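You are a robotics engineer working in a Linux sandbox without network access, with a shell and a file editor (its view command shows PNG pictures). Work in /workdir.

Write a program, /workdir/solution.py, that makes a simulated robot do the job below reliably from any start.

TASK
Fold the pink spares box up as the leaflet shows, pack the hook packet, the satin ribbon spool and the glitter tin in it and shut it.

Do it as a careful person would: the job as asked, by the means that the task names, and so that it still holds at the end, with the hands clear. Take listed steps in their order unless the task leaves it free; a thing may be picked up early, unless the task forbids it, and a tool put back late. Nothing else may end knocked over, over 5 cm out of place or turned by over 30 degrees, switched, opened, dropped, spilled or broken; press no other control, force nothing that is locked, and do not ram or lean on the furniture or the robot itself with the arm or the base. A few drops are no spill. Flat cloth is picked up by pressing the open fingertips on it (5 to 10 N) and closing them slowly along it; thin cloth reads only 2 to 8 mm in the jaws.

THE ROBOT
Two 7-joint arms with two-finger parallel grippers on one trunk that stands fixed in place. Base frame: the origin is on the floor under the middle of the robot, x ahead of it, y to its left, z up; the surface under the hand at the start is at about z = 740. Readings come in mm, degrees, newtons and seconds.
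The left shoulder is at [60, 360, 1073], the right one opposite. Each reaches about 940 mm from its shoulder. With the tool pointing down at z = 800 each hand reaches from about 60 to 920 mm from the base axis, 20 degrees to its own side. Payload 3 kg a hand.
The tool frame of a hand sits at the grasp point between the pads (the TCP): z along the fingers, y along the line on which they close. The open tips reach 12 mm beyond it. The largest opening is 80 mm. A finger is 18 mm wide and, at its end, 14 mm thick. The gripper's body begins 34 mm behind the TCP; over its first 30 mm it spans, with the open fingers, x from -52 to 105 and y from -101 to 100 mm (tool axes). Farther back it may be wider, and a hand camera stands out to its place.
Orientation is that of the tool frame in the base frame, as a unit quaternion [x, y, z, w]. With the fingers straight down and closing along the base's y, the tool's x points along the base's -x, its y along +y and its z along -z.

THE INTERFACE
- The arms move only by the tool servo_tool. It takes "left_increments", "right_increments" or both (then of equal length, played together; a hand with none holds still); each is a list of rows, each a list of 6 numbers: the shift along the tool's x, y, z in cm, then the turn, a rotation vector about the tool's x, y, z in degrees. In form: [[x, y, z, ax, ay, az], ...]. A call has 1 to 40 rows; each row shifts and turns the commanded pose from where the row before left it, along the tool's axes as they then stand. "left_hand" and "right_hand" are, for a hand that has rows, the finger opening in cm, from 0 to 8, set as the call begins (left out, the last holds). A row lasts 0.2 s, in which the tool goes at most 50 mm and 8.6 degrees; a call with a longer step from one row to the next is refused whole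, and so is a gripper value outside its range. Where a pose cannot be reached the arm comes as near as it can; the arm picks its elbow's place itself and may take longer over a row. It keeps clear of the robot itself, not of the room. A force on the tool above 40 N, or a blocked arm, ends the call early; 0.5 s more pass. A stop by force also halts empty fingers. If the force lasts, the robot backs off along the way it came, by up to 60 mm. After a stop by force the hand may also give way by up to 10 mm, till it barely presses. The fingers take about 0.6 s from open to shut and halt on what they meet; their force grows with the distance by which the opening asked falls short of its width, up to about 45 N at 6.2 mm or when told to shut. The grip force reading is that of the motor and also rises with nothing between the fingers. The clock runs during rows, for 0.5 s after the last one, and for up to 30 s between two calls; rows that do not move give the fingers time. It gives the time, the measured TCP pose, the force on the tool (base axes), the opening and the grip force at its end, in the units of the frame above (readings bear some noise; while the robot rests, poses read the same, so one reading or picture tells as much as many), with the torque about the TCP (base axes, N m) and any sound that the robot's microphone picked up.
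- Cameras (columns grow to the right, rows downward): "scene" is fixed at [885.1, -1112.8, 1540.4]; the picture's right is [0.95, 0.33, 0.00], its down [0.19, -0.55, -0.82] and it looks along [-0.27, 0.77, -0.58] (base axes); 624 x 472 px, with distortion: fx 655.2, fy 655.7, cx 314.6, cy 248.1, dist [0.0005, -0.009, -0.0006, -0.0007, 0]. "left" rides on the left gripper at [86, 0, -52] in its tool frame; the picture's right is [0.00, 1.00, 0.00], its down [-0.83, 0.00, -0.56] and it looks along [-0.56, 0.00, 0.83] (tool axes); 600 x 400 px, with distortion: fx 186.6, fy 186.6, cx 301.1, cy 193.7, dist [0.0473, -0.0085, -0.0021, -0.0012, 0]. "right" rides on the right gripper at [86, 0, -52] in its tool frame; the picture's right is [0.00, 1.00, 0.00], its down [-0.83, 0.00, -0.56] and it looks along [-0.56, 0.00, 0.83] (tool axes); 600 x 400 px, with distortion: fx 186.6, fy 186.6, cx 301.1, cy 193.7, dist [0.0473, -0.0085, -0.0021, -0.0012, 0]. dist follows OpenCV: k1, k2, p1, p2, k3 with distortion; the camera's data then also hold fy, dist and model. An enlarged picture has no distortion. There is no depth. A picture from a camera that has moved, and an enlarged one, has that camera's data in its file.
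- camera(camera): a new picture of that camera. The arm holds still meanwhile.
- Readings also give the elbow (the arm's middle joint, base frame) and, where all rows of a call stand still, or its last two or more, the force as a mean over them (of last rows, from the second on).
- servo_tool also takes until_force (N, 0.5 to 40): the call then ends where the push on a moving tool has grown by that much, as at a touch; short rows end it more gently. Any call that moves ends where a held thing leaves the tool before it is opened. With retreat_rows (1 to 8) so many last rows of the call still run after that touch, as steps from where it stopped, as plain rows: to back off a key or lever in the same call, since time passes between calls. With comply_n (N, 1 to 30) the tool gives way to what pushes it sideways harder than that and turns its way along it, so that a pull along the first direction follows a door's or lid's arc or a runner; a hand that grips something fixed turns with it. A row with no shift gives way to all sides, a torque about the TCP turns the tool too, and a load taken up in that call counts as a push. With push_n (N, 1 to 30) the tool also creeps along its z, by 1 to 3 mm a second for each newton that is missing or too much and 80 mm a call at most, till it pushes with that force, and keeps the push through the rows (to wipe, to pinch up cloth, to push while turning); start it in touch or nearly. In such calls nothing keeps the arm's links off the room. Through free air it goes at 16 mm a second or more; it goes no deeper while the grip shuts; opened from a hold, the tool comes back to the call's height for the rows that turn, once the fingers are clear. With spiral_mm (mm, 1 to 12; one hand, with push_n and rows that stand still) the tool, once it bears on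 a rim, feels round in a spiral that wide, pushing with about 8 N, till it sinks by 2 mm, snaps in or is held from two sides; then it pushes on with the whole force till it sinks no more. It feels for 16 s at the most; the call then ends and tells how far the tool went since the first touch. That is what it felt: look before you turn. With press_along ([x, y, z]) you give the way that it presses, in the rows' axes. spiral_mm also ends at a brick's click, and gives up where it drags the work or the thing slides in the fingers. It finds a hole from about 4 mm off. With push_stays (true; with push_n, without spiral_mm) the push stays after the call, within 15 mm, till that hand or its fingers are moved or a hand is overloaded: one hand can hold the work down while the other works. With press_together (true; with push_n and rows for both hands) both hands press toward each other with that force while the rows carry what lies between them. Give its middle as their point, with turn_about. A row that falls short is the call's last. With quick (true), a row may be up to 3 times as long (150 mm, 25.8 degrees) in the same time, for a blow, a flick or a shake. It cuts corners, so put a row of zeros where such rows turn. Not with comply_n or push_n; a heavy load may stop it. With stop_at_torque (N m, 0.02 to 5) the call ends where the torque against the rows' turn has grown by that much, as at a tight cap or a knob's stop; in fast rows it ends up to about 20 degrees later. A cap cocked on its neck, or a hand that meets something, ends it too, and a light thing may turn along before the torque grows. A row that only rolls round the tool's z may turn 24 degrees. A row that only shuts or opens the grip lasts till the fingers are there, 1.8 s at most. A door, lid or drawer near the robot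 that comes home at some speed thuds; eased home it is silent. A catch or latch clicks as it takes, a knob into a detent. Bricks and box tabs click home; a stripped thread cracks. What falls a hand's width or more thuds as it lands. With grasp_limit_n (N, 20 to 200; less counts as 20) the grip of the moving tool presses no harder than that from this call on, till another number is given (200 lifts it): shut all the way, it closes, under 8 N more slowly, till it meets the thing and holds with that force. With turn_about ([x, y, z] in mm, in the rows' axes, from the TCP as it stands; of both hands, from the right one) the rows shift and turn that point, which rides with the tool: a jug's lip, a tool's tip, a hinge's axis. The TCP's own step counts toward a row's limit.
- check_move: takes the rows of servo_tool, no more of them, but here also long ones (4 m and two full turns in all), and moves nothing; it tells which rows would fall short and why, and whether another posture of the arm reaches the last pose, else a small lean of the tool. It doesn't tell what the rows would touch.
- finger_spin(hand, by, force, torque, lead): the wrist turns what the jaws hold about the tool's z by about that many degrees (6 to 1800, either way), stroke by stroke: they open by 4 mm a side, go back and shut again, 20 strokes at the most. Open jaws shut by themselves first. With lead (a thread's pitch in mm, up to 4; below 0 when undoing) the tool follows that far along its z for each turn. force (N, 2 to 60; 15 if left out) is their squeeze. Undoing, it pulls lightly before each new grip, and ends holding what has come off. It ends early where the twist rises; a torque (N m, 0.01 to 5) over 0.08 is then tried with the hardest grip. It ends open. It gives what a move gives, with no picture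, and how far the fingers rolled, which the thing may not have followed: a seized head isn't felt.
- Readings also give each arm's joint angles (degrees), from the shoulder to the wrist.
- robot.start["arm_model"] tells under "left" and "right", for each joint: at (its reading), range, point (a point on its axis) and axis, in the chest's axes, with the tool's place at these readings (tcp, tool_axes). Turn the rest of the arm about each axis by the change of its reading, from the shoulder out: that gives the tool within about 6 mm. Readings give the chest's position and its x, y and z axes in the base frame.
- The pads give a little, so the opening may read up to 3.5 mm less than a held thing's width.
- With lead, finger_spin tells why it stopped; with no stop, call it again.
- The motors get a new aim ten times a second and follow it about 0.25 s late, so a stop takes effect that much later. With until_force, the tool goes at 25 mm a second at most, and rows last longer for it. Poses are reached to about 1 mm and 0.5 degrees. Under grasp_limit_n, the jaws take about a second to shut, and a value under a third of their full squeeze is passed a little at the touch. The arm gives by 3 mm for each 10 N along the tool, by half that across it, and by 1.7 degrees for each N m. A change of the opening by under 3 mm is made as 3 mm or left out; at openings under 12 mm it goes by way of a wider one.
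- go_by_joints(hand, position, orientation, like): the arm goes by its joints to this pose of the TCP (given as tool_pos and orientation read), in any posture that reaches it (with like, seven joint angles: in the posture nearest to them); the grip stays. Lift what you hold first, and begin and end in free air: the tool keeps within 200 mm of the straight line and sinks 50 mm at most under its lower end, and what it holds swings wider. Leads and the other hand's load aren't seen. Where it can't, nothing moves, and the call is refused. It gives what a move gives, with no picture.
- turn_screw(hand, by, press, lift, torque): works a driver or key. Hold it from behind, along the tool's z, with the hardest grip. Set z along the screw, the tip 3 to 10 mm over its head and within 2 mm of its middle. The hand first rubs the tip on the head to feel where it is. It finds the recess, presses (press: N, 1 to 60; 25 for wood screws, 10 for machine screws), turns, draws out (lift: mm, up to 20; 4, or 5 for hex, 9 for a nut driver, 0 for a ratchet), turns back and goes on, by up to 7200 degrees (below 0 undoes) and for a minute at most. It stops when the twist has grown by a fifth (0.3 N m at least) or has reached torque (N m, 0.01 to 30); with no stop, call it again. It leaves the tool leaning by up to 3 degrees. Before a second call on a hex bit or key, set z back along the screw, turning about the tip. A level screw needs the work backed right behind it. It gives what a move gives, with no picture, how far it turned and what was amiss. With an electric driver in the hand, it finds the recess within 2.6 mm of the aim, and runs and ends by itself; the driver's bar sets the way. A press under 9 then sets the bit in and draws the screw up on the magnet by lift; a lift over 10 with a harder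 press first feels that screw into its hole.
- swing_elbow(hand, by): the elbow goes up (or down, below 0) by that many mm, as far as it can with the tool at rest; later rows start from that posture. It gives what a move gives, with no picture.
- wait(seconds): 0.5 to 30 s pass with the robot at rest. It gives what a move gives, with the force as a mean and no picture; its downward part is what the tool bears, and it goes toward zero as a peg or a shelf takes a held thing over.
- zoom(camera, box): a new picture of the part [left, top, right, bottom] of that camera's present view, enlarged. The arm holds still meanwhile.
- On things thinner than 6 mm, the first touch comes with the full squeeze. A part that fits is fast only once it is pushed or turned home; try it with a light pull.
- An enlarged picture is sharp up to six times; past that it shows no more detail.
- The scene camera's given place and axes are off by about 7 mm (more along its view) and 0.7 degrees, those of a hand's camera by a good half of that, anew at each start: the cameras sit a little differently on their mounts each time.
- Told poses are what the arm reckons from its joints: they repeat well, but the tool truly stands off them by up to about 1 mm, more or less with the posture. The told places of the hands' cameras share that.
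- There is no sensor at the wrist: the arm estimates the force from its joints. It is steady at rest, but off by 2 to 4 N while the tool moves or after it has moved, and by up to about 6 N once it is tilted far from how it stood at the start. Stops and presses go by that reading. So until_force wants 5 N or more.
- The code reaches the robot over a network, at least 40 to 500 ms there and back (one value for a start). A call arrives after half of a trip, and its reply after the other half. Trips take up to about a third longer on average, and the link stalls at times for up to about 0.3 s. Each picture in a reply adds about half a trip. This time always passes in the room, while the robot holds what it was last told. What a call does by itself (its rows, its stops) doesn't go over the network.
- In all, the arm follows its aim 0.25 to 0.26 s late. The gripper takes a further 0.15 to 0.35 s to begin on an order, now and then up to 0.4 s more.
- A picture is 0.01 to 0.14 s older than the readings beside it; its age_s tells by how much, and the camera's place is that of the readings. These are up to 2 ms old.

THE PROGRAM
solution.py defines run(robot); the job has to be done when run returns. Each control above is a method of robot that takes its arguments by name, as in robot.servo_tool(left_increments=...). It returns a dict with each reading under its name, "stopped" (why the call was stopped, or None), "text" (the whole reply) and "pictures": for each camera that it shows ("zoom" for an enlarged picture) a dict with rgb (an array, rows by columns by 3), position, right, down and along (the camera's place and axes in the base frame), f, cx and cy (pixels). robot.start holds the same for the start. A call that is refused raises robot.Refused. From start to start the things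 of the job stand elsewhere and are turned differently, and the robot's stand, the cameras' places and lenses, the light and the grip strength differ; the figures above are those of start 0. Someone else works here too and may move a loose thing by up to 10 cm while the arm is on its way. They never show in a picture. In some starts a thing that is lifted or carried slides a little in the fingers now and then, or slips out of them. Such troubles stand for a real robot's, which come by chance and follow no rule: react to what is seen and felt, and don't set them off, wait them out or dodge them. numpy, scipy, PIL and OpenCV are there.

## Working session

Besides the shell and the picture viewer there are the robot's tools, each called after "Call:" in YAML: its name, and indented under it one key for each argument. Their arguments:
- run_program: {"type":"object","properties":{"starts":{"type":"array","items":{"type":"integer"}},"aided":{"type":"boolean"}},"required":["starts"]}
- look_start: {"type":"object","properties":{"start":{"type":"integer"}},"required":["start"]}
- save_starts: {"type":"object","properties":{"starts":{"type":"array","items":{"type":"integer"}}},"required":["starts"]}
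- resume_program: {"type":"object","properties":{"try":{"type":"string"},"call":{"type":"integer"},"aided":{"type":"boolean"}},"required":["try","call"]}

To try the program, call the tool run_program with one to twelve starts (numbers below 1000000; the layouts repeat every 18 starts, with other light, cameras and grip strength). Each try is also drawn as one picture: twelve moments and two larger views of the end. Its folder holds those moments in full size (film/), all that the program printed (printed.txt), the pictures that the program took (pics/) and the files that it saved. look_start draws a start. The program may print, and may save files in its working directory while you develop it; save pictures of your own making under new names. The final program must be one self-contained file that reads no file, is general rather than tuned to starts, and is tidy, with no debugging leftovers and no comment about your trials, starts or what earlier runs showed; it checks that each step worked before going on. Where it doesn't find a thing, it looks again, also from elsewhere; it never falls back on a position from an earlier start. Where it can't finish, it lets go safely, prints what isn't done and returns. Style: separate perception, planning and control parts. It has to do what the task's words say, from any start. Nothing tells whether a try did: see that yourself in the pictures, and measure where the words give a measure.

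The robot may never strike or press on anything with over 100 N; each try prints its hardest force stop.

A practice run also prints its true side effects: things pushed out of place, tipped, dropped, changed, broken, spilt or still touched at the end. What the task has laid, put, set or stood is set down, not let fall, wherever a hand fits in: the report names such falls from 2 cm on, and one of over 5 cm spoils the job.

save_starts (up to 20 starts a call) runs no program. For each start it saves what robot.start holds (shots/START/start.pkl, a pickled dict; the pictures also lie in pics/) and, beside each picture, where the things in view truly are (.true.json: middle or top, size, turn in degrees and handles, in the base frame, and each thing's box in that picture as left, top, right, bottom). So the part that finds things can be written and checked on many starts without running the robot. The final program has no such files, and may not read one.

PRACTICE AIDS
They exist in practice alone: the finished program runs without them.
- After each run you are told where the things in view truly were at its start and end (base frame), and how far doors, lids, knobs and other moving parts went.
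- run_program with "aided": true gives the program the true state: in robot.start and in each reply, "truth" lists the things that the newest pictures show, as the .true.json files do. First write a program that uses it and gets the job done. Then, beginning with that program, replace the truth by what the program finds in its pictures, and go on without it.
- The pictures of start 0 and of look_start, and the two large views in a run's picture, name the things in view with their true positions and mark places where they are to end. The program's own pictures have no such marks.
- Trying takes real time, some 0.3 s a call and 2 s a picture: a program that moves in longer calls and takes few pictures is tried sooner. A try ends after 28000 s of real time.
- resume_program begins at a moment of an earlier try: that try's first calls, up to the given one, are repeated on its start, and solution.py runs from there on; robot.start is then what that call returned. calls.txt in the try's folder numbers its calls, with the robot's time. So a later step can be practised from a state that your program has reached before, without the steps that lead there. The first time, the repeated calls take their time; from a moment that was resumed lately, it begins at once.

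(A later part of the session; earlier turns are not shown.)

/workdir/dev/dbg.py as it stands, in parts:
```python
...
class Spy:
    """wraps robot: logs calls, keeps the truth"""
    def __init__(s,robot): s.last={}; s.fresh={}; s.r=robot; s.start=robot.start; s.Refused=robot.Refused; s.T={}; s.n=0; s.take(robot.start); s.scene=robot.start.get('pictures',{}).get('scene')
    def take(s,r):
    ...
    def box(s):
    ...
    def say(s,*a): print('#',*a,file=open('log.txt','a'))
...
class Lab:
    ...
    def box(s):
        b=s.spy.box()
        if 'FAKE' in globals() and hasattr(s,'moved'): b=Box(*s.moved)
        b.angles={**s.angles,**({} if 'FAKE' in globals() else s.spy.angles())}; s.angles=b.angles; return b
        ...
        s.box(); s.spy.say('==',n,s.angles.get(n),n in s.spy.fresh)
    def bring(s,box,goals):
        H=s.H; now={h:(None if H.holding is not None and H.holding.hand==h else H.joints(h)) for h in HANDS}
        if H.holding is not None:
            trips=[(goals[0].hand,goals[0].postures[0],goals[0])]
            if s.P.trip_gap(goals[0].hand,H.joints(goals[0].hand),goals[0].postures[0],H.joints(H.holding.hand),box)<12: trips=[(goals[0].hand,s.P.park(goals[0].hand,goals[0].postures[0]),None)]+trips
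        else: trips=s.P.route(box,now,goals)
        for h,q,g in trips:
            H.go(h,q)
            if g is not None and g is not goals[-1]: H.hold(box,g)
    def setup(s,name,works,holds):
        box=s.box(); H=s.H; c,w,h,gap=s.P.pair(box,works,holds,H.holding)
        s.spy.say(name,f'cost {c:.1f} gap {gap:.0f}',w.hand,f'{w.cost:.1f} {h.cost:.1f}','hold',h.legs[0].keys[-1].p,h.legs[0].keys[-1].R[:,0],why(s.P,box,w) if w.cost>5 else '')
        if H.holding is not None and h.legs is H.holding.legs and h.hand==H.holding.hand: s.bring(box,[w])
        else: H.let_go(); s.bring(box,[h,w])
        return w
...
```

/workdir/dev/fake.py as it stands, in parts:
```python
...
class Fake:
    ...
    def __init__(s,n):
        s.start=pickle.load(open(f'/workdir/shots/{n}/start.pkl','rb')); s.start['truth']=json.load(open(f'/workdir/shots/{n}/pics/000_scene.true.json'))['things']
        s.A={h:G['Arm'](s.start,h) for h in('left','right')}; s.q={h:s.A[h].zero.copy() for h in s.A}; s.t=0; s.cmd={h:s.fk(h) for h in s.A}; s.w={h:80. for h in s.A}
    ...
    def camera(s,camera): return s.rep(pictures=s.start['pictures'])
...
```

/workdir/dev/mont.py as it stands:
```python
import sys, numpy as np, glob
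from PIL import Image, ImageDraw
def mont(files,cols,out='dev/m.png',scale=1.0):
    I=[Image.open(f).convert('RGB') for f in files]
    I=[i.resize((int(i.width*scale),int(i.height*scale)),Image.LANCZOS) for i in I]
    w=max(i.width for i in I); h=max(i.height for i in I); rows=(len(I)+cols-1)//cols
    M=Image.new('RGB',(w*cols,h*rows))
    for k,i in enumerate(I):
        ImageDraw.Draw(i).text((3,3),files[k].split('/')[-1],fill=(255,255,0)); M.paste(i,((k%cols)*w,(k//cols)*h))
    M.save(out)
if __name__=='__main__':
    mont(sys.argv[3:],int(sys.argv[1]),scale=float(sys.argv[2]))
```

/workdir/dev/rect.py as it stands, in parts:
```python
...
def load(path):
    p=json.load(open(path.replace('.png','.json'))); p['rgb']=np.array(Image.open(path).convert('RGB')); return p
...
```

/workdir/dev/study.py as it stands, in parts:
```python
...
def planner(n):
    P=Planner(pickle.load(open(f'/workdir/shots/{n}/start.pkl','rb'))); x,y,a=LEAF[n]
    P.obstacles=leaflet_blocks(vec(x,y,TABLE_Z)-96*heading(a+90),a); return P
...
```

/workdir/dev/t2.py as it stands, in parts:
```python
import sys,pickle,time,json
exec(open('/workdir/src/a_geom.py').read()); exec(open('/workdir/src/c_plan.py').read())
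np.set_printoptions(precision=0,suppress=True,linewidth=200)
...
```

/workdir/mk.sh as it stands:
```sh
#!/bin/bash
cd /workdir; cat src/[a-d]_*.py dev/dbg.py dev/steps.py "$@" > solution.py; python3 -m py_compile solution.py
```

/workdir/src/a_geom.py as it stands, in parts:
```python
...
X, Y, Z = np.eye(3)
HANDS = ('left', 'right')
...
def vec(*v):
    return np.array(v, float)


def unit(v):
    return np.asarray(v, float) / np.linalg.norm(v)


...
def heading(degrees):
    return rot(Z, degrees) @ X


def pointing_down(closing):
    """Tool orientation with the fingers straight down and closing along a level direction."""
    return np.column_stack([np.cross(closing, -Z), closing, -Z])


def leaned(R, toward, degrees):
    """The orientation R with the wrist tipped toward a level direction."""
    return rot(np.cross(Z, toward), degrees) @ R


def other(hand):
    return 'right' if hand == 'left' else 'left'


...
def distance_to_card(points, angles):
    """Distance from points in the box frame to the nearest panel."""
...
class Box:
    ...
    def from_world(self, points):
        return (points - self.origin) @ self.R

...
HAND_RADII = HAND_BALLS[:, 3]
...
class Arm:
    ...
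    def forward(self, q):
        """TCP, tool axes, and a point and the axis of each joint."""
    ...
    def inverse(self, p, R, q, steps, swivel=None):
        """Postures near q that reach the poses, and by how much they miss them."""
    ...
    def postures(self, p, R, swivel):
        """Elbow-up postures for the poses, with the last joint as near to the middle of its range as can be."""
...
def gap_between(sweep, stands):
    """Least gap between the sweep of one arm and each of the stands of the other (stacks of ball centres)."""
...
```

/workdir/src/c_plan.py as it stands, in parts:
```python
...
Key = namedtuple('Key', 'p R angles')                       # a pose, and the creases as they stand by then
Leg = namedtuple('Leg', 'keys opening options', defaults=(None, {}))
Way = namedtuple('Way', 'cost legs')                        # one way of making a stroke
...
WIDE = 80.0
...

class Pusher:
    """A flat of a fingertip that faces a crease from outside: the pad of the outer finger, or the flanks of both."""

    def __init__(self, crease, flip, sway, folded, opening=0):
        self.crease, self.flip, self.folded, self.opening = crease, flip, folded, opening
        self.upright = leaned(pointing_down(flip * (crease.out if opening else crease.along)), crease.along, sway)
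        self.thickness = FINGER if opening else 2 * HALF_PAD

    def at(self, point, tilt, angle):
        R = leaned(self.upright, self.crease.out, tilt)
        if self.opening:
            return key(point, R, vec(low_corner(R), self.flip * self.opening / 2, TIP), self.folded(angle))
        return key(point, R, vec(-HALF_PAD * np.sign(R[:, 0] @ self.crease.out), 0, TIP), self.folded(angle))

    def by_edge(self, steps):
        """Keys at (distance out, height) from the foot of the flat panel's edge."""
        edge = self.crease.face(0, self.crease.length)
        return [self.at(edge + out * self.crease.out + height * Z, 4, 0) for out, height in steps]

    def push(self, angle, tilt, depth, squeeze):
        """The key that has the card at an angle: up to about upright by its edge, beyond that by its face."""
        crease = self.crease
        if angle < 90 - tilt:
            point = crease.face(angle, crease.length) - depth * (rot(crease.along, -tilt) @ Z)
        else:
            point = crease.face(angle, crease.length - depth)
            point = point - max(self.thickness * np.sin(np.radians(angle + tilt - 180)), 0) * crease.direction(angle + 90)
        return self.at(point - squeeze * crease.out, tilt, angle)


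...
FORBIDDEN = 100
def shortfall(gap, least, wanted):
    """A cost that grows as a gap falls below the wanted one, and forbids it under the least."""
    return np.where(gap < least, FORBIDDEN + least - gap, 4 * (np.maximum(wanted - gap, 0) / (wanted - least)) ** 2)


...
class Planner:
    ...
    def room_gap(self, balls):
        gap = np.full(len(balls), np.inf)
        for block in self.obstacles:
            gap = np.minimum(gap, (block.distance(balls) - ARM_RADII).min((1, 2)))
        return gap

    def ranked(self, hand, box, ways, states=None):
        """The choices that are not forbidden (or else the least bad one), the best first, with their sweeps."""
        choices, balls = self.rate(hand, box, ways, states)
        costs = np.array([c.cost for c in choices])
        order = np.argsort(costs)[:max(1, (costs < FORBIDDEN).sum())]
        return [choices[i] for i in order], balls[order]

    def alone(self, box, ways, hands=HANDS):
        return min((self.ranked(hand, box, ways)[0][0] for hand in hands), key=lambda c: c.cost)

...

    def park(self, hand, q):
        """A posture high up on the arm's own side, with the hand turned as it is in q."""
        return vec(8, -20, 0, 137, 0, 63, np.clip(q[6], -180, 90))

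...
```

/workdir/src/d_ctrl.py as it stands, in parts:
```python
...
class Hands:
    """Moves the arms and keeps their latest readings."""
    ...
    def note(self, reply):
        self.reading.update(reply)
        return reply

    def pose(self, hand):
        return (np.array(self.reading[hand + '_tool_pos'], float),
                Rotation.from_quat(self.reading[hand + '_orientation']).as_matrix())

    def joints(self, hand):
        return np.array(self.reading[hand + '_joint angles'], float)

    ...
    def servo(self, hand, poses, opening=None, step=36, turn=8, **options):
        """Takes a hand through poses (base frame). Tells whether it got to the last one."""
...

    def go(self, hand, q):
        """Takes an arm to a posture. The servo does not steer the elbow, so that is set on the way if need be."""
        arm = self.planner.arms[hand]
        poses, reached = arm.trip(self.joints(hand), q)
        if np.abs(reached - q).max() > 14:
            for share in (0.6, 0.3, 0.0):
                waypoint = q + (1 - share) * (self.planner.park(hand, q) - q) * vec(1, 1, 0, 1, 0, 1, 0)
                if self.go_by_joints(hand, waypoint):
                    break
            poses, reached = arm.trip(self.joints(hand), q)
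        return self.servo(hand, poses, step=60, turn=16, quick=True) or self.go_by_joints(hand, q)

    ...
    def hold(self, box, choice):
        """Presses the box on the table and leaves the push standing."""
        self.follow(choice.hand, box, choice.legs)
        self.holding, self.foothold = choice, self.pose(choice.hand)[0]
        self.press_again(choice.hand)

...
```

View /workdir/dev/m.png

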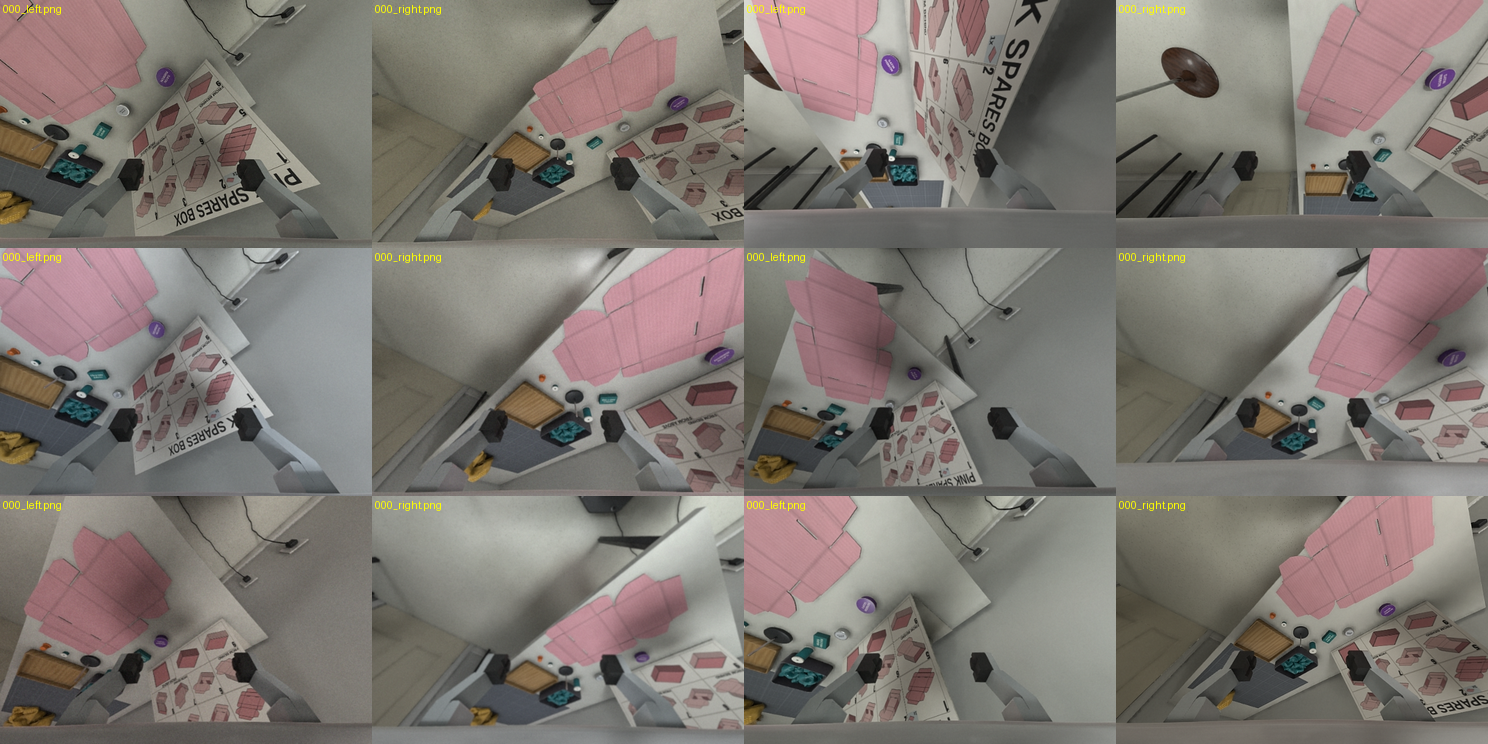

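```bash
cd /workdir
python3 - <<'E'
import pickle,numpy as np
for n in range(18):
    s=pickle.load(open(f'shots/{n}/start.pkl','rb')); print(n,[(p['rgb'].shape[:2],round(p['f']),p.get('model'),p['dist'][:2].round(2).tolist()) for p in s['pictures'].values()])
s=open('src/c_plan.py').read()
a=s.index("    def park(self, hand, q):")
s=s[:a]+'''    def beside(self, box, works, hand, others):
        """The best stroke for a hand while the other arm stands in a given posture."""
        strokes, sweeps = self.ranked(hand, box, works)
        stand = self.arms[other(hand)].balls(others[None])
        costs = [c.cost + 2 * shortfall(gap_between(sweep, stand)[0], 8, 30) for c, sweep in zip(strokes[:20], sweeps)]
        return strokes[np.argmin(costs)]._replace(cost=min(costs))

    def park(self, q):
        """A posture drawn back high on the arm's own side, with the hand turned as it is in q."""
        return vec(8, -30, 0, 146, 0, 64, np.clip(q[6], -180, 90))

    def route(self, hand, start, goal, others, box):
        """Postures by way of which an arm gets to a goal, and how near it comes to anything."""
        arm = self.arms[hand]
        stand = self.arms[other(hand)].balls(others[None])

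        def lifted(q):
            p, R, _, _ = arm.forward(q[None])
            return arm.inverse(p + 110 * Z + 50 * unit(arm.shoulder - p[0]), R, q[None], 8)[0][0]

        def gap(stops):
            q = np.concatenate([np.linspace(a, b, 13)[1:] for a, b in zip([start] + stops, stops)])
            balls = arm.balls(q)
            fingertips = arm.forward(q)[0]
            hand_balls = np.concatenate([balls[:, :len(HAND_RADII)], fingertips[:, None]], 1)
            card = distance_to_card(box.from_world(hand_balls), box.angles) - np.append(HAND_RADII, 30)
            return min(gap_between(balls, stand)[0], self.room_gap(balls[None])[0], card.min() + 10)

        routes = [[goal], [lifted(start), goal], [lifted(goal), goal], [lifted(start), lifted(goal), goal], [self.park(start), goal],
                  [lifted(start), self.park(start), self.park(goal), lifted(goal), goal]]
        enough = min(gap([start]), 30)
        best = None
        for stops in routes:
            score = gap(stops)
            if best is None or score > best[1] + 2:
                best = stops, score
            if score >= enough - 2:
                break
        return best

    def in_the_way(self, choice, start, others):
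        """Whether the other arm comes near a stroke or the straight trip to it."""
        q = np.concatenate([np.linspace(start, choice.postures[0], 10), choice.postures[::3]])
        return gap_between(self.arms[choice.hand].balls(q), self.arms[other(choice.hand)].balls(others[None]))[0] < 35
'''
s=s.replace('''class Pusher:''','''def view_ways(target, headings, height, lean=0):
    """Ways to hold a hand's camera over a point, with the camera to the side of these headings."""
    ways = []
    for (rank, angle), ahead in itertools.product(enumerate(headings), (70, 20, 120)):
        R = leaned(pointing_down(heading(angle - 90)), heading(angle), lean)
        ways.append(Way(rank / 2 + abs(ahead - 70) / 50, [Leg([Key(target + ahead * heading(angle) + height * Z, R, {})], WIDE)]))
    return ways


class Pusher:''')
open('src/c_plan.py','w').write(s)
s=open('src/d_ctrl.py').read()
s=s.replace("self.planner.park(hand, q)","self.planner.park(q)")
s=s.replace('''    def go(self, hand, q):''','''    def travel(self, hand, q, box):
        for stop in self.planner.route(hand, self.joints(hand), q, self.joints(other(hand)), box)[0]:
            if not self.go(hand, stop):
                return False
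        return True

    def bring(self, choice, box):
        """Takes a hand to the start of its stroke, after parking the other one if that is idle and in the way."""
        hand, idle = choice.hand, other(choice.hand)
        if self.holding is None and self.planner.in_the_way(choice, self.joints(hand), self.joints(idle)):
            self.travel(idle, self.planner.park(self.joints(idle)), box)
        return self.travel(hand, choice.postures[0], box)

    def go(self, hand, q):''')
open('src/d_ctrl.py','w').write(s)
s=open('dev/dbg.py').read()
a=s.index("    def bring(s,box,goals):"); b=s.index("    def setup(")
s=s[:a]+'''    def bring(s,box,goals):
        for g in goals:
            s.H.bring(g,box)
            if g is not goals[-1]: s.H.hold(box,g)
'''+s[b:]
open('dev/dbg.py','w').write(s)
E
cat > dev/x16.py <<'E'
def run(robot):
    import pickle
    L=Lab(robot); H=L.H; box=L.box(); out=[]
    def snap(h,tag,r=None):
        r=r or L.spy.camera(camera=h); H.note(r)
        out.append(dict(tag=tag,hand=h,pic=r['pictures'][h],reading={k:v for k,v in H.reading.items() if k not in('pictures','text','truth','arm_model')},truth=dict(L.spy.T)))
    for h in HANDS:
        p,R=H.pose(h); inward=-Y if h=='left' else Y
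        snap(h,'stereo',robot.start)
        for d in (-45*X,-45*X+45*inward,45*inward+25*Z):
            H.servo(h,[(p+d,R)]); snap(h,'stereo')
    for h in HANDS:
        for a,lean,height in ((180,0,170),(90,15,200),(0,0,190),(270,20,150)):
            c=L.P.alone(box,view_ways(vec(0,50,0),(a,a+20,a-20),height,lean),(h,)); L.spy.say(h,a,c.cost)
            if c.cost<FORBIDDEN and H.bring(c,box): snap(h,'calib')
    pickle.dump(dict(looks=out,start={k:v for k,v in robot.start.items()}),open('looks.pkl','wb'))
E
./mk.sh dev/x16.py; for n in 0 2 5 7 14; do python3 dev/fake.py $n | tr '\n' ' ' | sed -E 's/\.[0-9]+//g'; echo; done
```

```text
0 [((472, 624), 655, 'radial', [0.0, -0.01]), ((400, 600), 187, 'radial', [0.05, -0.01]), ((400, 600), 187, 'radial', [0.05, -0.01])]
1 [((472, 624), 587, 'radial', [0.0, -0.01]), ((400, 600), 187, 'radial', [0.05, -0.01]), ((400, 600), 187, 'radial', [0.05, -0.01])]
2 [((472, 624), 655, 'radial', [0.0, -0.01]), ((400, 600), 187, 'radial', [0.05, -0.01]), ((400, 600), 187, 'radial', [0.05, -0.01])]
3 [((472, 624), 570, 'radial', [0.0, -0.01]), ((400, 600), 187, 'radial', [0.05, -0.01]), ((400, 600), 187, 'radial', [0.05, -0.01])]
4 [((472, 624), 655, 'radial', [0.0, -0.01]), ((400, 600), 187, 'radial', [0.05, -0.01]), ((400, 600), 187, 'radial', [0.05, -0.01])]
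5 [((472, 624), 532, 'radial', [0.0, -0.01]), ((400, 600), 187, 'radial', [0.05, -0.01]), ((400, 600), 187, 'radial', [0.05, -0.01])]
6 [((472, 624), 547, 'radial', [0.0, -0.01]), ((400, 600), 187, 'radial', [0.05, -0.01]), ((400, 600), 187, 'radial', [0.05, -0.01])]
7 [((472, 624), 554, 'radial', [0.0, -0.01]), ((400, 600), 187, 'radial', [0.05, -0.01]), ((400, 600), 187, 'radial', [0.05, -0.01])]
8 [((472, 624), 531, 'radial', [0.0, -0.01]), ((400, 600), 187, 'radial', [0.05, -0.01]), ((400, 600), 187, 'radial', [0.05, -0.01])]
9 [((472, 624), 607, 'radial', [0.0, -0.01]), ((400, 600), 187, 'radial', [0.05, -0.01]), ((400, 600), 187, 'radial', [0.05, -0.01])]
10 [((472, 624), 505, 'radial', [0.0, -0.01]), ((400, 600), 187, 'radial', [0.05, -0.01]), ((400, 600), 187, 'radial', [0.05, -0.01])]
11 [((472, 624), 582, 'radial', [0.0, -0.01]), ((400, 600), 187, 'radial', [0.05, -0.01]), ((400, 600), 187, 'radial', [0.05, -0.01])]
12 [((472, 624), 655, 'radial', [0.0, -0.01]), ((400, 600), 187, 'radial', [0.05, -0.01]), ((400, 600), 187, 'radial', [0.05, -0.01])]
13 [((472, 624), 638, 'radial', [0.0, -0.01]), ((400, 600), 187, 'radial', [0.05, -0.01]), ((400, 600), 187, 'radial', [0.05, -0.01])]
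14 [((472, 624), 584, 'radial', [0.0, -0.01]), ((400, 600), 187, 'radial', [0.05, -0.01]), ((400, 600), 187, 'radial', [0.05, -0.01])]
15 [((472, 624), 532, 'radial', [0.0, -0.01]), ((400, 600), 187, 'radial', [0.05, -0.01]), ((400, 600), 187, 'radial', [0.05, -0.01])]
16 [((472, 624), 535, 'radial', [0.0, -0.01]), ((400, 600), 187, 'radial', [0.05, -0.01]), ((400, 600), 187, 'radial', [0.05, -0.01])]
17 [((472, 624), 527, 'radial', [0.0, -0.01]), ((400, 600), 187, 'radial', [0.05, -0.01]), ((400, 600), 187, 'radial', [0.05, -0.01])]
ok 46 s # left 180 0 # left 90 0 # left 0 0 # left 270 229 # right 180 0 # right 90 0 # right 0 0 # right 270 0  
ok 54 s # left 180 0 # left 90 1 # left 0 0 # left 270 0 # right 180 0 # right 90 0 # right 0 0 # right 270 0  
ok 56 s # left 180 0 # left 90 1 # left 0 0 # left 270 0 # right 180 0 # right 90 0 # right 0 0 # right 270 0  
ok 44 s # left 180 0 # left 90 0 # left 0 0 # left 270 1 # right 180 0 # right 90 0 # right 0 1 # right 270 0  
ok 63 s # left 180 0 # left 90 1 # left 0 0 # left 270 0 # right 180 0 # right 90 0 # right 0 0 # right 270 0  
```

Call:
run_program:
  starts: [0,1,2,7,11,13]
  aided: true

```text
start 0: the program ran to its end; ended at 56 s after 35 calls; force stops 0; side effects: none; picture: runs/057_start0/film.png
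truly, at the start (base frame, mm): pink spares box middle [589.0, -237.0, 741.0], turned 27.0 degrees; hook packet middle [780.0, -160.0, 749.0], turned -41.0 degrees; pink spares box inside top [588.0, -236.0, 743.0], turned 27.0 degrees; satin ribbon spool middle [588.0, 87.0, 749.0], turned -36.0 degrees; glitter tin middle [691.0, -58.0, 749.0], turned -53.0 degrees; box leaflet middle [763.0, 119.0, 873.0], turned -43.0 degrees; pink spares box left side middle [489.0, -288.0, 741.0], turned to -0.0 degrees (shut 90.0, open 0.0); pink spares box left front ear middle [530.0, -370.0, 741.0], turned to -0.0 degrees (shut 90.0, open 0.0); pink spares box right lid wing middle [597.0, -29.0, 741.0], turned to 0.0 degrees (shut 90.0, open 0.0); pink spares box lid flap middle [471.0, -4.0, 741.0], turned to 0.0 degrees (shut 90.0, open 0.0); pink spares box left back ear middle [448.0, -206.0, 741.0], turned to 0.0 degrees (shut 90.0, open 0.0); pink spares box front wall middle [630.0, -320.0, 741.0], turned to -0.0 degrees (shut 90.0, open 0.0); pink spares box wall top middle [643.0, -346.0, 741.0], turned to -0.0 degrees (shut 90.0, open 0.0); pink spares box back wall middle [547.0, -155.0, 741.0], turned to -0.0 degrees (shut 90.0, open 0.0); pink spares box lid middle [508.0, -77.0, 741.0], turned to -0.0 degrees (shut 90.0, open 0.0); pink spares box inner wall middle [656.0, -371.0, 741.0], turned to -0.0 degrees (shut 90.0, open 0.0)
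truly, at the end (base frame, mm): pink spares box middle [589.0, -237.0, 741.0], turned 27.0 degrees; hook packet middle [780.0, -160.0, 749.0], turned -41.0 degrees; pink spares box inside top [588.0, -236.0, 743.0], turned 27.0 degrees; satin ribbon spool middle [588.0, 87.0, 749.0], turned -36.0 degrees; glitter tin middle [691.0, -58.0, 749.0], turned -53.0 degrees; pink spares box front wall middle [630.0, -320.0, 741.0], turned to -0.0 degrees (shut 90.0, open 0.0); pink spares box wall top middle [643.0, -346.0, 741.0], turned to -0.0 degrees (shut 90.0, open 0.0); pink spares box back wall middle [547.0, -155.0, 741.0], turned to -0.0 degrees (shut 90.0, open 0.0); pink spares box right side middle [689.0, -187.0, 741.0], turned to -0.0 degrees (shut 90.0, open 0.0); pink spares box left side middle [489.0, -288.0, 741.0], turned to -0.0 degrees (shut 90.0, open 0.0); pink spares box inner wall middle [656.0, -371.0, 741.0], turned to -0.0 degrees (shut 90.0, open 0.0); pink spares box right front ear middle [731.0, -270.0, 741.0], turned to -0.0 degrees (shut 90.0, open 0.0); pink spares box left front ear middle [530.0, -370.0, 741.0], turned to -0.0 degrees (shut 90.0, open 0.0); pink spares box right back ear middle [648.0, -105.0, 741.0], turned to 0.0 degrees (shut 90.0, open 0.0); pink spares box left back ear middle [448.0, -206.0, 741.0], turned to 0.0 degrees (shut 90.0, open 0.0); teal bobbin middle [742.0, -396.0, 746.0], turned 45.0 degrees
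truly, parts that move: pink spares box left side turns from 90 (shut) to 0 (open) degrees: -0 at the start, -0 to -0 on the way, -0 at the end; pink spares box left front ear turns from 90 (shut) to 0 (open) degrees: -0 at the start, -0 to -0 on the way, -0 at the end; pink spares box right lid wing turns from 90 (shut) to 0 (open) degrees: 0 at the start, 0 to 0 on the way, 0 at the end; pink spares box lid flap turns from 90 (shut) to 0 (open) degrees: 0 at the start, 0 to 0 on the way, 0 at the end; pink spares box left back ear turns from 90 (shut) to 0 (open) degrees: 0 at the start, 0 to 0 on the way, 0 at the end; pink spares box front wall turns from 90 (shut) to 0 (open) degrees: -0 at the start, -0 to -0 on the way, -0 at the end; pink spares box wall top turns from 90 (shut) to 0 (open) degrees: -0 at the start, -0 to -0 on the way, -0 at the end; pink spares box back wall turns from 90 (shut) to 0 (open) degrees: -0 at the start, -0 to -0 on the way, -0 at the end

start 1: the program ran to its end; ended at 56 s after 38 calls; force stops 0; side effects: none; picture: runs/057_start1/film.png
truly, at the start (base frame, mm): pink spares box middle [542.0, 85.0, 741.0], turned 68.0 degrees; hook packet middle [822.0, 257.0, 749.0], turned 169.0 degrees; pink spares box inside top [540.0, 85.0, 743.0], turned 68.0 degrees; satin ribbon spool middle [524.0, 282.0, 749.0], turned 26.0 degrees; glitter tin middle [732.0, 210.0, 749.0], turned 6.0 degrees; box leaflet middle [590.0, 434.0, 873.0], turned 0.0 degrees; pink spares box left side middle [500.0, -20.0, 741.0], turned to -0.0 degrees (shut 90.0, open 0.0); pink spares box left front ear middle [586.0, -54.0, 741.0], turned to -0.0 degrees (shut 90.0, open 0.0); pink spares box left back ear middle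 [415.0, 15.0, 741.0], turned to 0.0 degrees (shut 90.0, open 0.0); pink spares box front wall middle [627.0, 50.0, 741.0], turned to -0.0 degrees (shut 90.0, open 0.0); pink spares box wall top middle [654.0, 39.0, 741.0], turned to -0.0 degrees (shut 90.0, open 0.0); pink spares box inner wall middle [680.0, 29.0, 741.0], turned to -0.0 degrees (shut 90.0, open 0.0); pink spares box back wall middle [456.0, 119.0, 741.0], turned to -0.0 degrees (shut 90.0, open 0.0); pink spares box left lid wing middle [335.0, 59.0, 741.0], turned to 0.0 degrees (shut 90.0, open 0.0); pink spares box lid middle [375.0, 151.0, 741.0], turned to -0.0 degrees (shut 90.0, open 0.0); pink spares box right side middle [583.0, 189.0, 741.0], turned to -0.0 degrees (shut 90.0, open 0.0)
truly, at the end (base frame, mm): pink spares box middle [542.0, 85.0, 741.0], turned 68.0 degrees; hook packet middle [822.0, 257.0, 749.0], turned 169.0 degrees; pink spares box inside top [540.0, 85.0, 743.0], turned 68.0 degrees; satin ribbon spool middle [524.0, 282.0, 749.0], turned 26.0 degrees; glitter tin middle [732.0, 210.0, 749.0], turned 6.0 degrees; pink spares box front wall middle [627.0, 50.0, 741.0], turned to -0.0 degrees (shut 90.0, open 0.0); pink spares box wall top middle [654.0, 39.0, 741.0], turned to -0.0 degrees (shut 90.0, open 0.0); pink spares box back wall middle [456.0, 119.0, 741.0], turned to -0.0 degrees (shut 90.0, open 0.0); pink spares box left side middle [500.0, -20.0, 741.0], turned to -0.0 degrees (shut 90.0, open 0.0); pink spares box right side middle [583.0, 189.0, 741.0], turned to -0.0 degrees (shut 90.0, open 0.0); pink spares box inner wall middle [680.0, 29.0, 741.0], turned to -0.0 degrees (shut 90.0, open 0.0); pink spares box left front ear middle [586.0,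 -54.0, 741.0], turned to -0.0 degrees (shut 90.0, open 0.0); pink spares box right front ear middle [669.0, 154.0, 741.0], turned to -0.0 degrees (shut 90.0, open 0.0); pink spares box left back ear middle [415.0, 15.0, 741.0], turned to 0.0 degrees (shut 90.0, open 0.0); pink spares box right back ear middle [498.0, 223.0, 741.0], turned to 0.0 degrees (shut 90.0, open 0.0); pink spares box lid middle [375.0, 151.0, 741.0], turned to -0.0 degrees (shut 90.0, open 0.0)
truly, parts that move: pink spares box left side turns from 90 (shut) to 0 (open) degrees: -0 at the start, -0 to -0 on the way, -0 at the end; pink spares box left front ear turns from 90 (shut) to 0 (open) degrees: -0 at the start, -0 to -0 on the way, -0 at the end; pink spares box left back ear turns from 90 (shut) to 0 (open) degrees: 0 at the start, 0 to 0 on the way, 0 at the end; pink spares box front wall turns from 90 (shut) to 0 (open) degrees: -0 at the start, -0 to -0 on the way, -0 at the end; pink spares box wall top turns from 90 (shut) to 0 (open) degrees: -0 at the start, -0 to -0 on the way, -0 at the end; pink spares box inner wall turns from 90 (shut) to 0 (open) degrees: -0 at the start, -0 to -0 on the way, -0 at the end; pink spares box back wall turns from 90 (shut) to 0 (open) degrees: -0 at the start, -0 to -0 on the way, -0 at the end; pink spares box left lid wing turns from 90 (shut) to 0 (open) degrees: 0 at the start, 0 to 0 on the way, 0 at the end

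start 2: the program ran to its end; ended at 59 s after 38 calls; force stops 0; side effects: none; picture: runs/057_start2/film.png
truly, at the start (base frame, mm): pink spares box middle [530.0, -121.0, 741.0], turned -152.0 degrees; hook packet middle [796.0, -201.0, 749.0], turned -86.0 degrees; pink spares box inside top [531.0, -122.0, 743.0], turned -152.0 degrees; satin ribbon spool middle [617.0, 54.0, 749.0], turned -31.0 degrees; glitter tin middle [904.0, -161.0, 749.0], turned -31.0 degrees; pink spares box right lid wing middle [525.0, -329.0, 741.0], turned to 0.0 degrees (shut 90.0, open 0.0); pink spares box lid flap middle [651.0, -353.0, 741.0], turned to 0.0 degrees (shut 90.0, open 0.0); pink spares box lid middle [613.0, -279.0, 741.0], turned to -0.0 degrees (shut 90.0, open 0.0); pink spares box right back ear middle [474.0, -254.0, 741.0], turned to 0.0 degrees (shut 90.0, open 0.0); orange reel cap middle [700.0, -439.0, 749.0], turned 45.0 degrees; pink spares box back wall middle [573.0, -202.0, 741.0], turned to -0.0 degrees (shut 90.0, open 0.0); teal bobbin middle [742.0, -396.0, 746.0], turned 45.0 degrees; box leaflet middle [795.0, 101.0, 873.0], turned -45.0 degrees; pink spares box left lid wing middle [704.0, -235.0, 741.0], turned to 0.0 degrees (shut 90.0, open 0.0); pink spares box right side middle [431.0, -172.0, 741.0], turned to -0.0 degrees (shut 90.0, open 0.0); reel holder middle [792.0, -325.0, 783.0], turned -45.0 degrees
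truly, at the end (base frame, mm): pink spares box middle [530.0, -121.0, 741.0], turned -152.0 degrees; hook packet middle [796.0, -201.0, 749.0], turned -86.0 degrees; pink spares box inside top [531.0, -122.0, 743.0], turned -152.0 degrees; satin ribbon spool middle [617.0, 54.0, 749.0], turned -31.0 degrees; glitter tin middle [904.0, -161.0, 749.0], turned -31.0 degrees; pink spares box front wall middle [488.0, -39.0, 741.0], turned to -0.0 degrees (shut 90.0, open 0.0); pink spares box right side middle [431.0, -172.0, 741.0], turned to -0.0 degrees (shut 90.0, open 0.0); pink spares box wall top middle [474.0, -13.0, 741.0], turned to -0.0 degrees (shut 90.0, open 0.0); pink spares box back wall middle [573.0, -202.0, 741.0], turned to -0.0 degrees (shut 90.0, open 0.0); pink spares box right front ear middle [388.0, -90.0, 741.0], turned to -0.0 degrees (shut 90.0, open 0.0); pink spares box left side middle [630.0, -69.0, 741.0], turned to -0.0 degrees (shut 90.0, open 0.0); pink spares box inner wall middle [461.0, 12.0, 741.0], turned to -0.0 degrees (shut 90.0, open 0.0); pink spares box right back ear middle [474.0, -254.0, 741.0], turned to 0.0 degrees (shut 90.0, open 0.0); pink spares box left front ear middle [587.0, 13.0, 741.0], turned to -0.0 degrees (shut 90.0, open 0.0); pink spares box left back ear middle [672.0, -150.0, 741.0], turned to 0.0 degrees (shut 90.0, open 0.0); pink spares box lid middle [613.0, -279.0, 741.0], turned to -0.0 degrees (shut 90.0, open 0.0)
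truly, parts that move: pink spares box right lid wing turns from 90 (shut) to 0 (open) degrees: 0 at the start, 0 to 0 on the way, 0 at the end; pink spares box lid flap turns from 90 (shut) to 0 (open) degrees: 0 at the start, 0 to 0 on the way, 0 at the end; pink spares box lid turns from 90 (shut) to 0 (open) degrees: -0 at the start, -0 to -0 on the way, -0 at the end; pink spares box right back ear turns from 90 (shut) to 0 (open) degrees: 0 at the start, 0 to 0 on the way, 0 at the end; pink spares box back wall turns from 90 (shut) to 0 (open) degrees: -0 at the start, -0 to -0 on the way, -0 at the end; pink spares box left lid wing turns from 90 (shut) to 0 (open) degrees: 0 at the start, 0 to 0 on the way, 0 at the end; pink spares box right side turns from 90 (shut) to 0 (open) degrees: -0 at the start, -0 to -0 on the way, -0 at the end; pink spares box left front ear turns from 90 (shut) to 0 (open) degrees: -0 at the start, -0 to -0 on the way, -0 at the end

start 7: the program ran to its end; ended at 46 s after 34 calls; force stops 0; side effects: none; picture: runs/057_start7/film.png
truly, at the start (base frame, mm): pink spares box middle [673.0, -58.0, 741.0], turned 69.0 degrees; hook packet middle [886.0, -188.0, 749.0], turned -133.0 degrees; pink spares box inside top [671.0, -57.0, 743.0], turned 69.0 degrees; satin ribbon spool middle [686.0, 176.0, 749.0], turned 22.0 degrees; glitter tin middle [856.0, 55.0, 749.0], turned -77.0 degrees; pink spares box left side middle [633.0, -163.0, 741.0], turned to -0.0 degrees (shut 90.0, open 0.0); pink spares box left back ear middle [547.0, -129.0, 741.0], turned to 0.0 degrees (shut 90.0, open 0.0); pink spares box left front ear middle [719.0, -196.0, 741.0], turned to -0.0 degrees (shut 90.0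, open 0.0); pink spares box left lid wing middle [467.0, -87.0, 741.0], turned to 0.0 degrees (shut 90.0, open 0.0); pink spares box back wall middle [587.0, -25.0, 741.0], turned to -0.0 degrees (shut 90.0, open 0.0); pink spares box front wall middle [759.0, -91.0, 741.0], turned to -0.0 degrees (shut 90.0, open 0.0); pink spares box right lid wing middle [539.0, 102.0, 741.0], turned to 0.0 degrees (shut 90.0, open 0.0); pink spares box wall top middle [786.0, -102.0, 741.0], turned to -0.0 degrees (shut 90.0, open 0.0); pink spares box inner wall middle [813.0, -112.0, 741.0], turned to -0.0 degrees (shut 90.0, open 0.0); pink spares box right back ear middle [628.0, 79.0, 741.0], turned to 0.0 degrees (shut 90.0, open 0.0); pink spares box lid middle [506.0, 7.0, 741.0], turned to 0.0 degrees (shut 90.0, open 0.0)
truly, at the end (base frame, mm): pink spares box middle [673.0, -58.0, 741.0], turned 69.0 degrees; hook packet middle [886.0, -188.0, 749.0], turned -133.0 degrees; pink spares box inside top [671.0, -57.0, 743.0], turned 69.0 degrees; satin ribbon spool middle [686.0, 176.0, 749.0], turned 22.0 degrees; glitter tin middle [856.0, 55.0, 749.0], turned -77.0 degrees; pink spares box front wall middle [759.0, -91.0, 741.0], turned to -0.0 degrees (shut 90.0, open 0.0); pink spares box wall top middle [786.0, -102.0, 741.0], turned to -0.0 degrees (shut 90.0, open 0.0); pink spares box back wall middle [587.0, -25.0, 741.0], turned to -0.0 degrees (shut 90.0, open 0.0); pink spares box left side middle [633.0, -163.0, 741.0], turned to -0.0 degrees (shut 90.0, open 0.0); pink spares box right side middle [713.0, 47.0, 741.0], turned to -0.0 degrees (shut 90.0, open 0.0); pink spares box inner wall middle [813.0, -112.0, 741.0], turned to -0.0 degrees (shut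 90.0, open 0.0); pink spares box left front ear middle [719.0, -196.0, 741.0], turned to -0.0 degrees (shut 90.0, open 0.0); pink spares box right front ear middle [800.0, 13.0, 741.0], turned to -0.0 degrees (shut 90.0, open 0.0); pink spares box left back ear middle [547.0, -129.0, 741.0], turned to 0.0 degrees (shut 90.0, open 0.0); pink spares box right back ear middle [628.0, 79.0, 741.0], turned to 0.0 degrees (shut 90.0, open 0.0); pink spares box lid middle [506.0, 7.0, 741.0], turned to 0.0 degrees (shut 90.0, open 0.0)
truly, parts that move: pink spares box left side turns from 90 (shut) to 0 (open) degrees: -0 at the start, -0 to -0 on the way, -0 at the end; pink spares box left back ear turns from 90 (shut) to 0 (open) degrees: 0 at the start, 0 to 0 on the way, 0 at the end; pink spares box left front ear turns from 90 (shut) to 0 (open) degrees: -0 at the start, -0 to -0 on the way, -0 at the end; pink spares box left lid wing turns from 90 (shut) to 0 (open) degrees: 0 at the start, 0 to 0 on the way, 0 at the end; pink spares box back wall turns from 90 (shut) to 0 (open) degrees: -0 at the start, -0 to -0 on the way, -0 at the end; pink spares box front wall turns from 90 (shut) to 0 (open) degrees: -0 at the start, -0 to -0 on the way, -0 at the end; pink spares box right lid wing turns from 90 (shut) to 0 (open) degrees: 0 at the start, 0 to 0 on the way, 0 at the end; pink spares box wall top turns from 90 (shut) to 0 (open) degrees: -0 at the start, -0 to -0 on the way, -0 at the end

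start 11: the program ran to its end; ended at 45 s after 32 calls; force stops 0; side effects: none; picture: runs/057_start11/film.png
truly, at the start (base frame, mm): pink spares box middle [656.0, -163.0, 741.0], turned 38.0 degrees; hook packet middle [830.0, -40.0, 749.0], turned 38.0 degrees; pink spares box inside top [655.0, -162.0, 743.0], turned 38.0 degrees; satin ribbon spool middle [747.0, 46.0, 749.0], turned 81.0 degrees; glitter tin middle [901.0, -94.0, 749.0], turned -113.0 degrees; pink spares box lid flap middle [493.0, 42.0, 741.0], turned to 0.0 degrees (shut 90.0, open 0.0); pink spares box right lid wing middle [622.0, 43.0, 741.0], turned to 0.0 degrees (shut 90.0, open 0.0); pink spares box left side middle [568.0, -233.0, 741.0], turned to -0.0 degrees (shut 90.0, open 0.0); pink spares box lid middle [545.0, -22.0, 741.0], turned to -0.0 degrees (shut 90.0, open 0.0); pink spares box left back ear middle [511.0, -161.0, 741.0], turned to 0.0 degrees (shut 90.0, open 0.0); pink spares box left front ear middle [626.0, -305.0, 741.0], turned to -0.0 degrees (shut 90.0, open 0.0); pink spares box left lid wing middle [464.0, -83.0, 741.0], turned to 0.0 degrees (shut 90.0, open 0.0); pink spares box right back ear middle [687.0, -21.0, 741.0], turned to 0.0 degrees (shut 90.0, open 0.0); pink spares box back wall middle [599.0, -91.0, 741.0], turned to -0.0 degrees (shut 90.0, open 0.0); box leaflet middle [865.0, 172.0, 873.0], turned -45.0 degrees; pink spares box front wall middle [713.0, -235.0, 741.0], turned to -0.0 degrees (shut 90.0, open 0.0)
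truly, at the end (base frame, mm): pink spares box middle [656.0, -163.0, 741.0], turned 38.0 degrees; hook packet middle [830.0, -40.0, 749.0], turned 38.0 degrees; pink spares box inside top [655.0, -162.0, 743.0], turned 38.0 degrees; satin ribbon spool middle [747.0, 46.0, 749.0], turned 81.0 degrees; glitter tin middle [901.0, -94.0, 749.0], turned -113.0 degrees; pink spares box front wall middle [713.0, -235.0, 741.0], turned to -0.0 degrees (shut 90.0, open 0.0); pink spares box wall top middle [731.0, -258.0, 741.0], turned to -0.0 degrees (shut 90.0, open 0.0); pink spares box left side middle [568.0, -233.0, 741.0], turned to -0.0 degrees (shut 90.0, open 0.0); pink spares box back wall middle [599.0, -91.0, 741.0], turned to -0.0 degrees (shut 90.0, open 0.0); pink spares box right side middle [744.0, -93.0, 741.0], turned to -0.0 degrees (shut 90.0, open 0.0); pink spares box inner wall middle [749.0, -280.0, 741.0], turned to -0.0 degrees (shut 90.0, open 0.0); pink spares box left front ear middle [626.0, -305.0, 741.0], turned to -0.0 degrees (shut 90.0, open 0.0); pink spares box right front ear middle [801.0, -166.0, 741.0], turned to -0.0 degrees (shut 90.0, open 0.0); pink spares box left back ear middle [511.0, -161.0, 741.0], turned to 0.0 degrees (shut 90.0, open 0.0); pink spares box right back ear middle [687.0, -21.0, 741.0], turned to 0.0 degrees (shut 90.0, open 0.0); pink spares box lid middle [545.0, -22.0, 741.0], turned to -0.0 degrees (shut 90.0, open 0.0)
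truly, parts that move: pink spares box lid flap turns from 90 (shut) to 0 (open) degrees: 0 at the start, 0 to 0 on the way, 0 at the end; pink spares box right lid wing turns from 90 (shut) to 0 (open) degrees: 0 at the start, 0 to 0 on the way, 0 at the end; pink spares box left side turns from 90 (shut) to 0 (open) degrees: -0 at the start, -0 to -0 on the way, -0 at the end; pink spares box lid turns from 90 (shut) to 0 (open) degrees: -0 at the start, -0 to -0 on the way, -0 at the end; pink spares box left back ear turns from 90 (shut) to 0 (open) degrees: 0 at the start, 0 to 0 on the way, 0 at the end; pink spares box left front ear turns from 90 (shut) to 0 (open) degrees: -0 at the start, -0 to -0 on the way, -0 at the end; pink spares box left lid wing turns from 90 (shut) to 0 (open) degrees: 0 at the start, 0 to 0 on the way, 0 at the end; pink spares box right back ear turns from 90 (shut) to 0 (open) degrees: 0 at the start, 0 to 0 on the way, 0 at the end

start 13: the program ran to its end; ended at 51 s after 34 calls; force stops 0; side effects: none; picture: runs/057_start13/film.png
truly, at the start (base frame, mm): pink spares box middle [622.0, -192.0, 741.0], turned 51.0 degrees; hook packet middle [785.0, -80.0, 749.0], turned -70.0 degrees; pink spares box inside top [621.0, -191.0, 743.0], turned 51.0 degrees; satin ribbon spool middle [731.0, 1.0, 749.0], turned -166.0 degrees; glitter tin middle [866.0, -118.0, 749.0], turned 18.0 degrees; pink spares box left back ear middle [480.0, -220.0, 741.0], turned to 0.0 degrees (shut 90.0, open 0.0); pink spares box left side middle [551.0, -279.0, 741.0], turned to -0.0 degrees (shut 90.0, open 0.0); pink spares box left lid wing middle [417.0, -154.0, 741.0], turned to 0.0 degrees (shut 90.0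, open 0.0); pink spares box back wall middle [551.0, -133.0, 741.0], turned to -0.0 degrees (shut 90.0, open 0.0); pink spares box left front ear middle [622.0, -337.0, 741.0], turned to -0.0 degrees (shut 90.0, open 0.0); pink spares box lid middle [484.0, -78.0, 741.0], turned to -0.0 degrees (shut 90.0, open 0.0); pink spares box lid flap middle [420.0, -26.0, 741.0], turned to 0.0 degrees (shut 90.0, open 0.0); pink spares box right lid wing middle [546.0, 2.0, 741.0], turned to 0.0 degrees (shut 90.0, open 0.0); pink spares box front wall middle [693.0, -251.0, 741.0], turned to -0.0 degrees (shut 90.0, open 0.0); pink spares box wall top middle [716.0, -269.0, 741.0], turned to -0.0 degrees (shut 90.0, open 0.0); box leaflet middle [865.0, 102.0, 873.0], turned -45.0 degrees
truly, at the end (base frame, mm): pink spares box middle [622.0, -192.0, 741.0], turned 51.0 degrees; hook packet middle [785.0, -80.0, 749.0], turned -70.0 degrees; pink spares box inside top [621.0, -191.0, 743.0], turned 51.0 degrees; satin ribbon spool middle [731.0, 1.0, 749.0], turned -166.0 degrees; glitter tin middle [866.0, -118.0, 749.0], turned 18.0 degrees; pink spares box front wall middle [693.0, -251.0, 741.0], turned to -0.0 degrees (shut 90.0, open 0.0); pink spares box wall top middle [716.0, -269.0, 741.0], turned to -0.0 degrees (shut 90.0, open 0.0); pink spares box back wall middle [551.0, -133.0, 741.0], turned to -0.0 degrees (shut 90.0, open 0.0); pink spares box right side middle [693.0, -105.0, 741.0], turned to -0.0 degrees (shut 90.0, open 0.0); pink spares box left side middle [551.0, -279.0, 741.0], turned to -0.0 degrees (shut 90.0, open 0.0); pink spares box inner wall middle [738.0, -287.0, 741.0], turned to -0.0 degrees (shut 90.0, open 0.0); pink spares box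 right front ear middle [765.0, -164.0, 741.0], turned to -0.0 degrees (shut 90.0, open 0.0); pink spares box left front ear middle [622.0, -337.0, 741.0], turned to -0.0 degrees (shut 90.0, open 0.0); pink spares box right back ear middle [622.0, -47.0, 741.0], turned to 0.0 degrees (shut 90.0, open 0.0); pink spares box left back ear middle [480.0, -220.0, 741.0], turned to 0.0 degrees (shut 90.0, open 0.0); pink spares box lid middle [484.0, -78.0, 741.0], turned to -0.0 degrees (shut 90.0, open 0.0)
truly, parts that move: pink spares box left back ear turns from 90 (shut) to 0 (open) degrees: 0 at the start, 0 to 0 on the way, 0 at the end; pink spares box left side turns from 90 (shut) to 0 (open) degrees: -0 at the start, -0 to -0 on the way, -0 at the end; pink spares box left lid wing turns from 90 (shut) to 0 (open) degrees: 0 at the start, 0 to 0 on the way, 0 at the end; pink spares box back wall turns from 90 (shut) to 0 (open) degrees: -0 at the start, -0 to -0 on the way, -0 at the end; pink spares box left front ear turns from 90 (shut) to 0 (open) degrees: -0 at the start, -0 to -0 on the way, -0 at the end; pink spares box lid turns from 90 (shut) to 0 (open) degrees: -0 at the start, -0 to -0 on the way, -0 at the end; pink spares box lid flap turns from 90 (shut) to 0 (open) degrees: 0 at the start, 0 to 0 on the way, 0 at the end; pink spares box right lid wing turns from 90 (shut) to 0 (open) degrees: 0 at the start, 0 to 0 on the way, 0 at the end
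```

```bash
cd /workdir
ls runs/057_start0 runs/057_start0/pics | head -50 | tr '\n' ' '; python3 dev/mont.py 4 0.62 $(ls runs/057_start11/pics/*.png | tail -7) $(ls runs/057_start2/pics/*.png | tail -5)
```

```text
runs/057_start0: calls.txt film film.png log.txt looks.pkl pics printed.txt solution.py  runs/057_start0/pics: 000_left.json 000_left.png 000_right.json 000_right.png 000_scene.json 000_scene.png 002_left.json 002_left.png 004_left.json 004_left.png 006_left.json 006_left.png 009_right.json 009_right.png 011_right.json 011_right.png 013_right.json 013_right.png 025_left.json 025_left.png 030_left.json 030_left.png 034_right.json 034_right.png 036_right.json 036_right.png 040_right.json 040_right.png 042_right.json 042_right.png 
```

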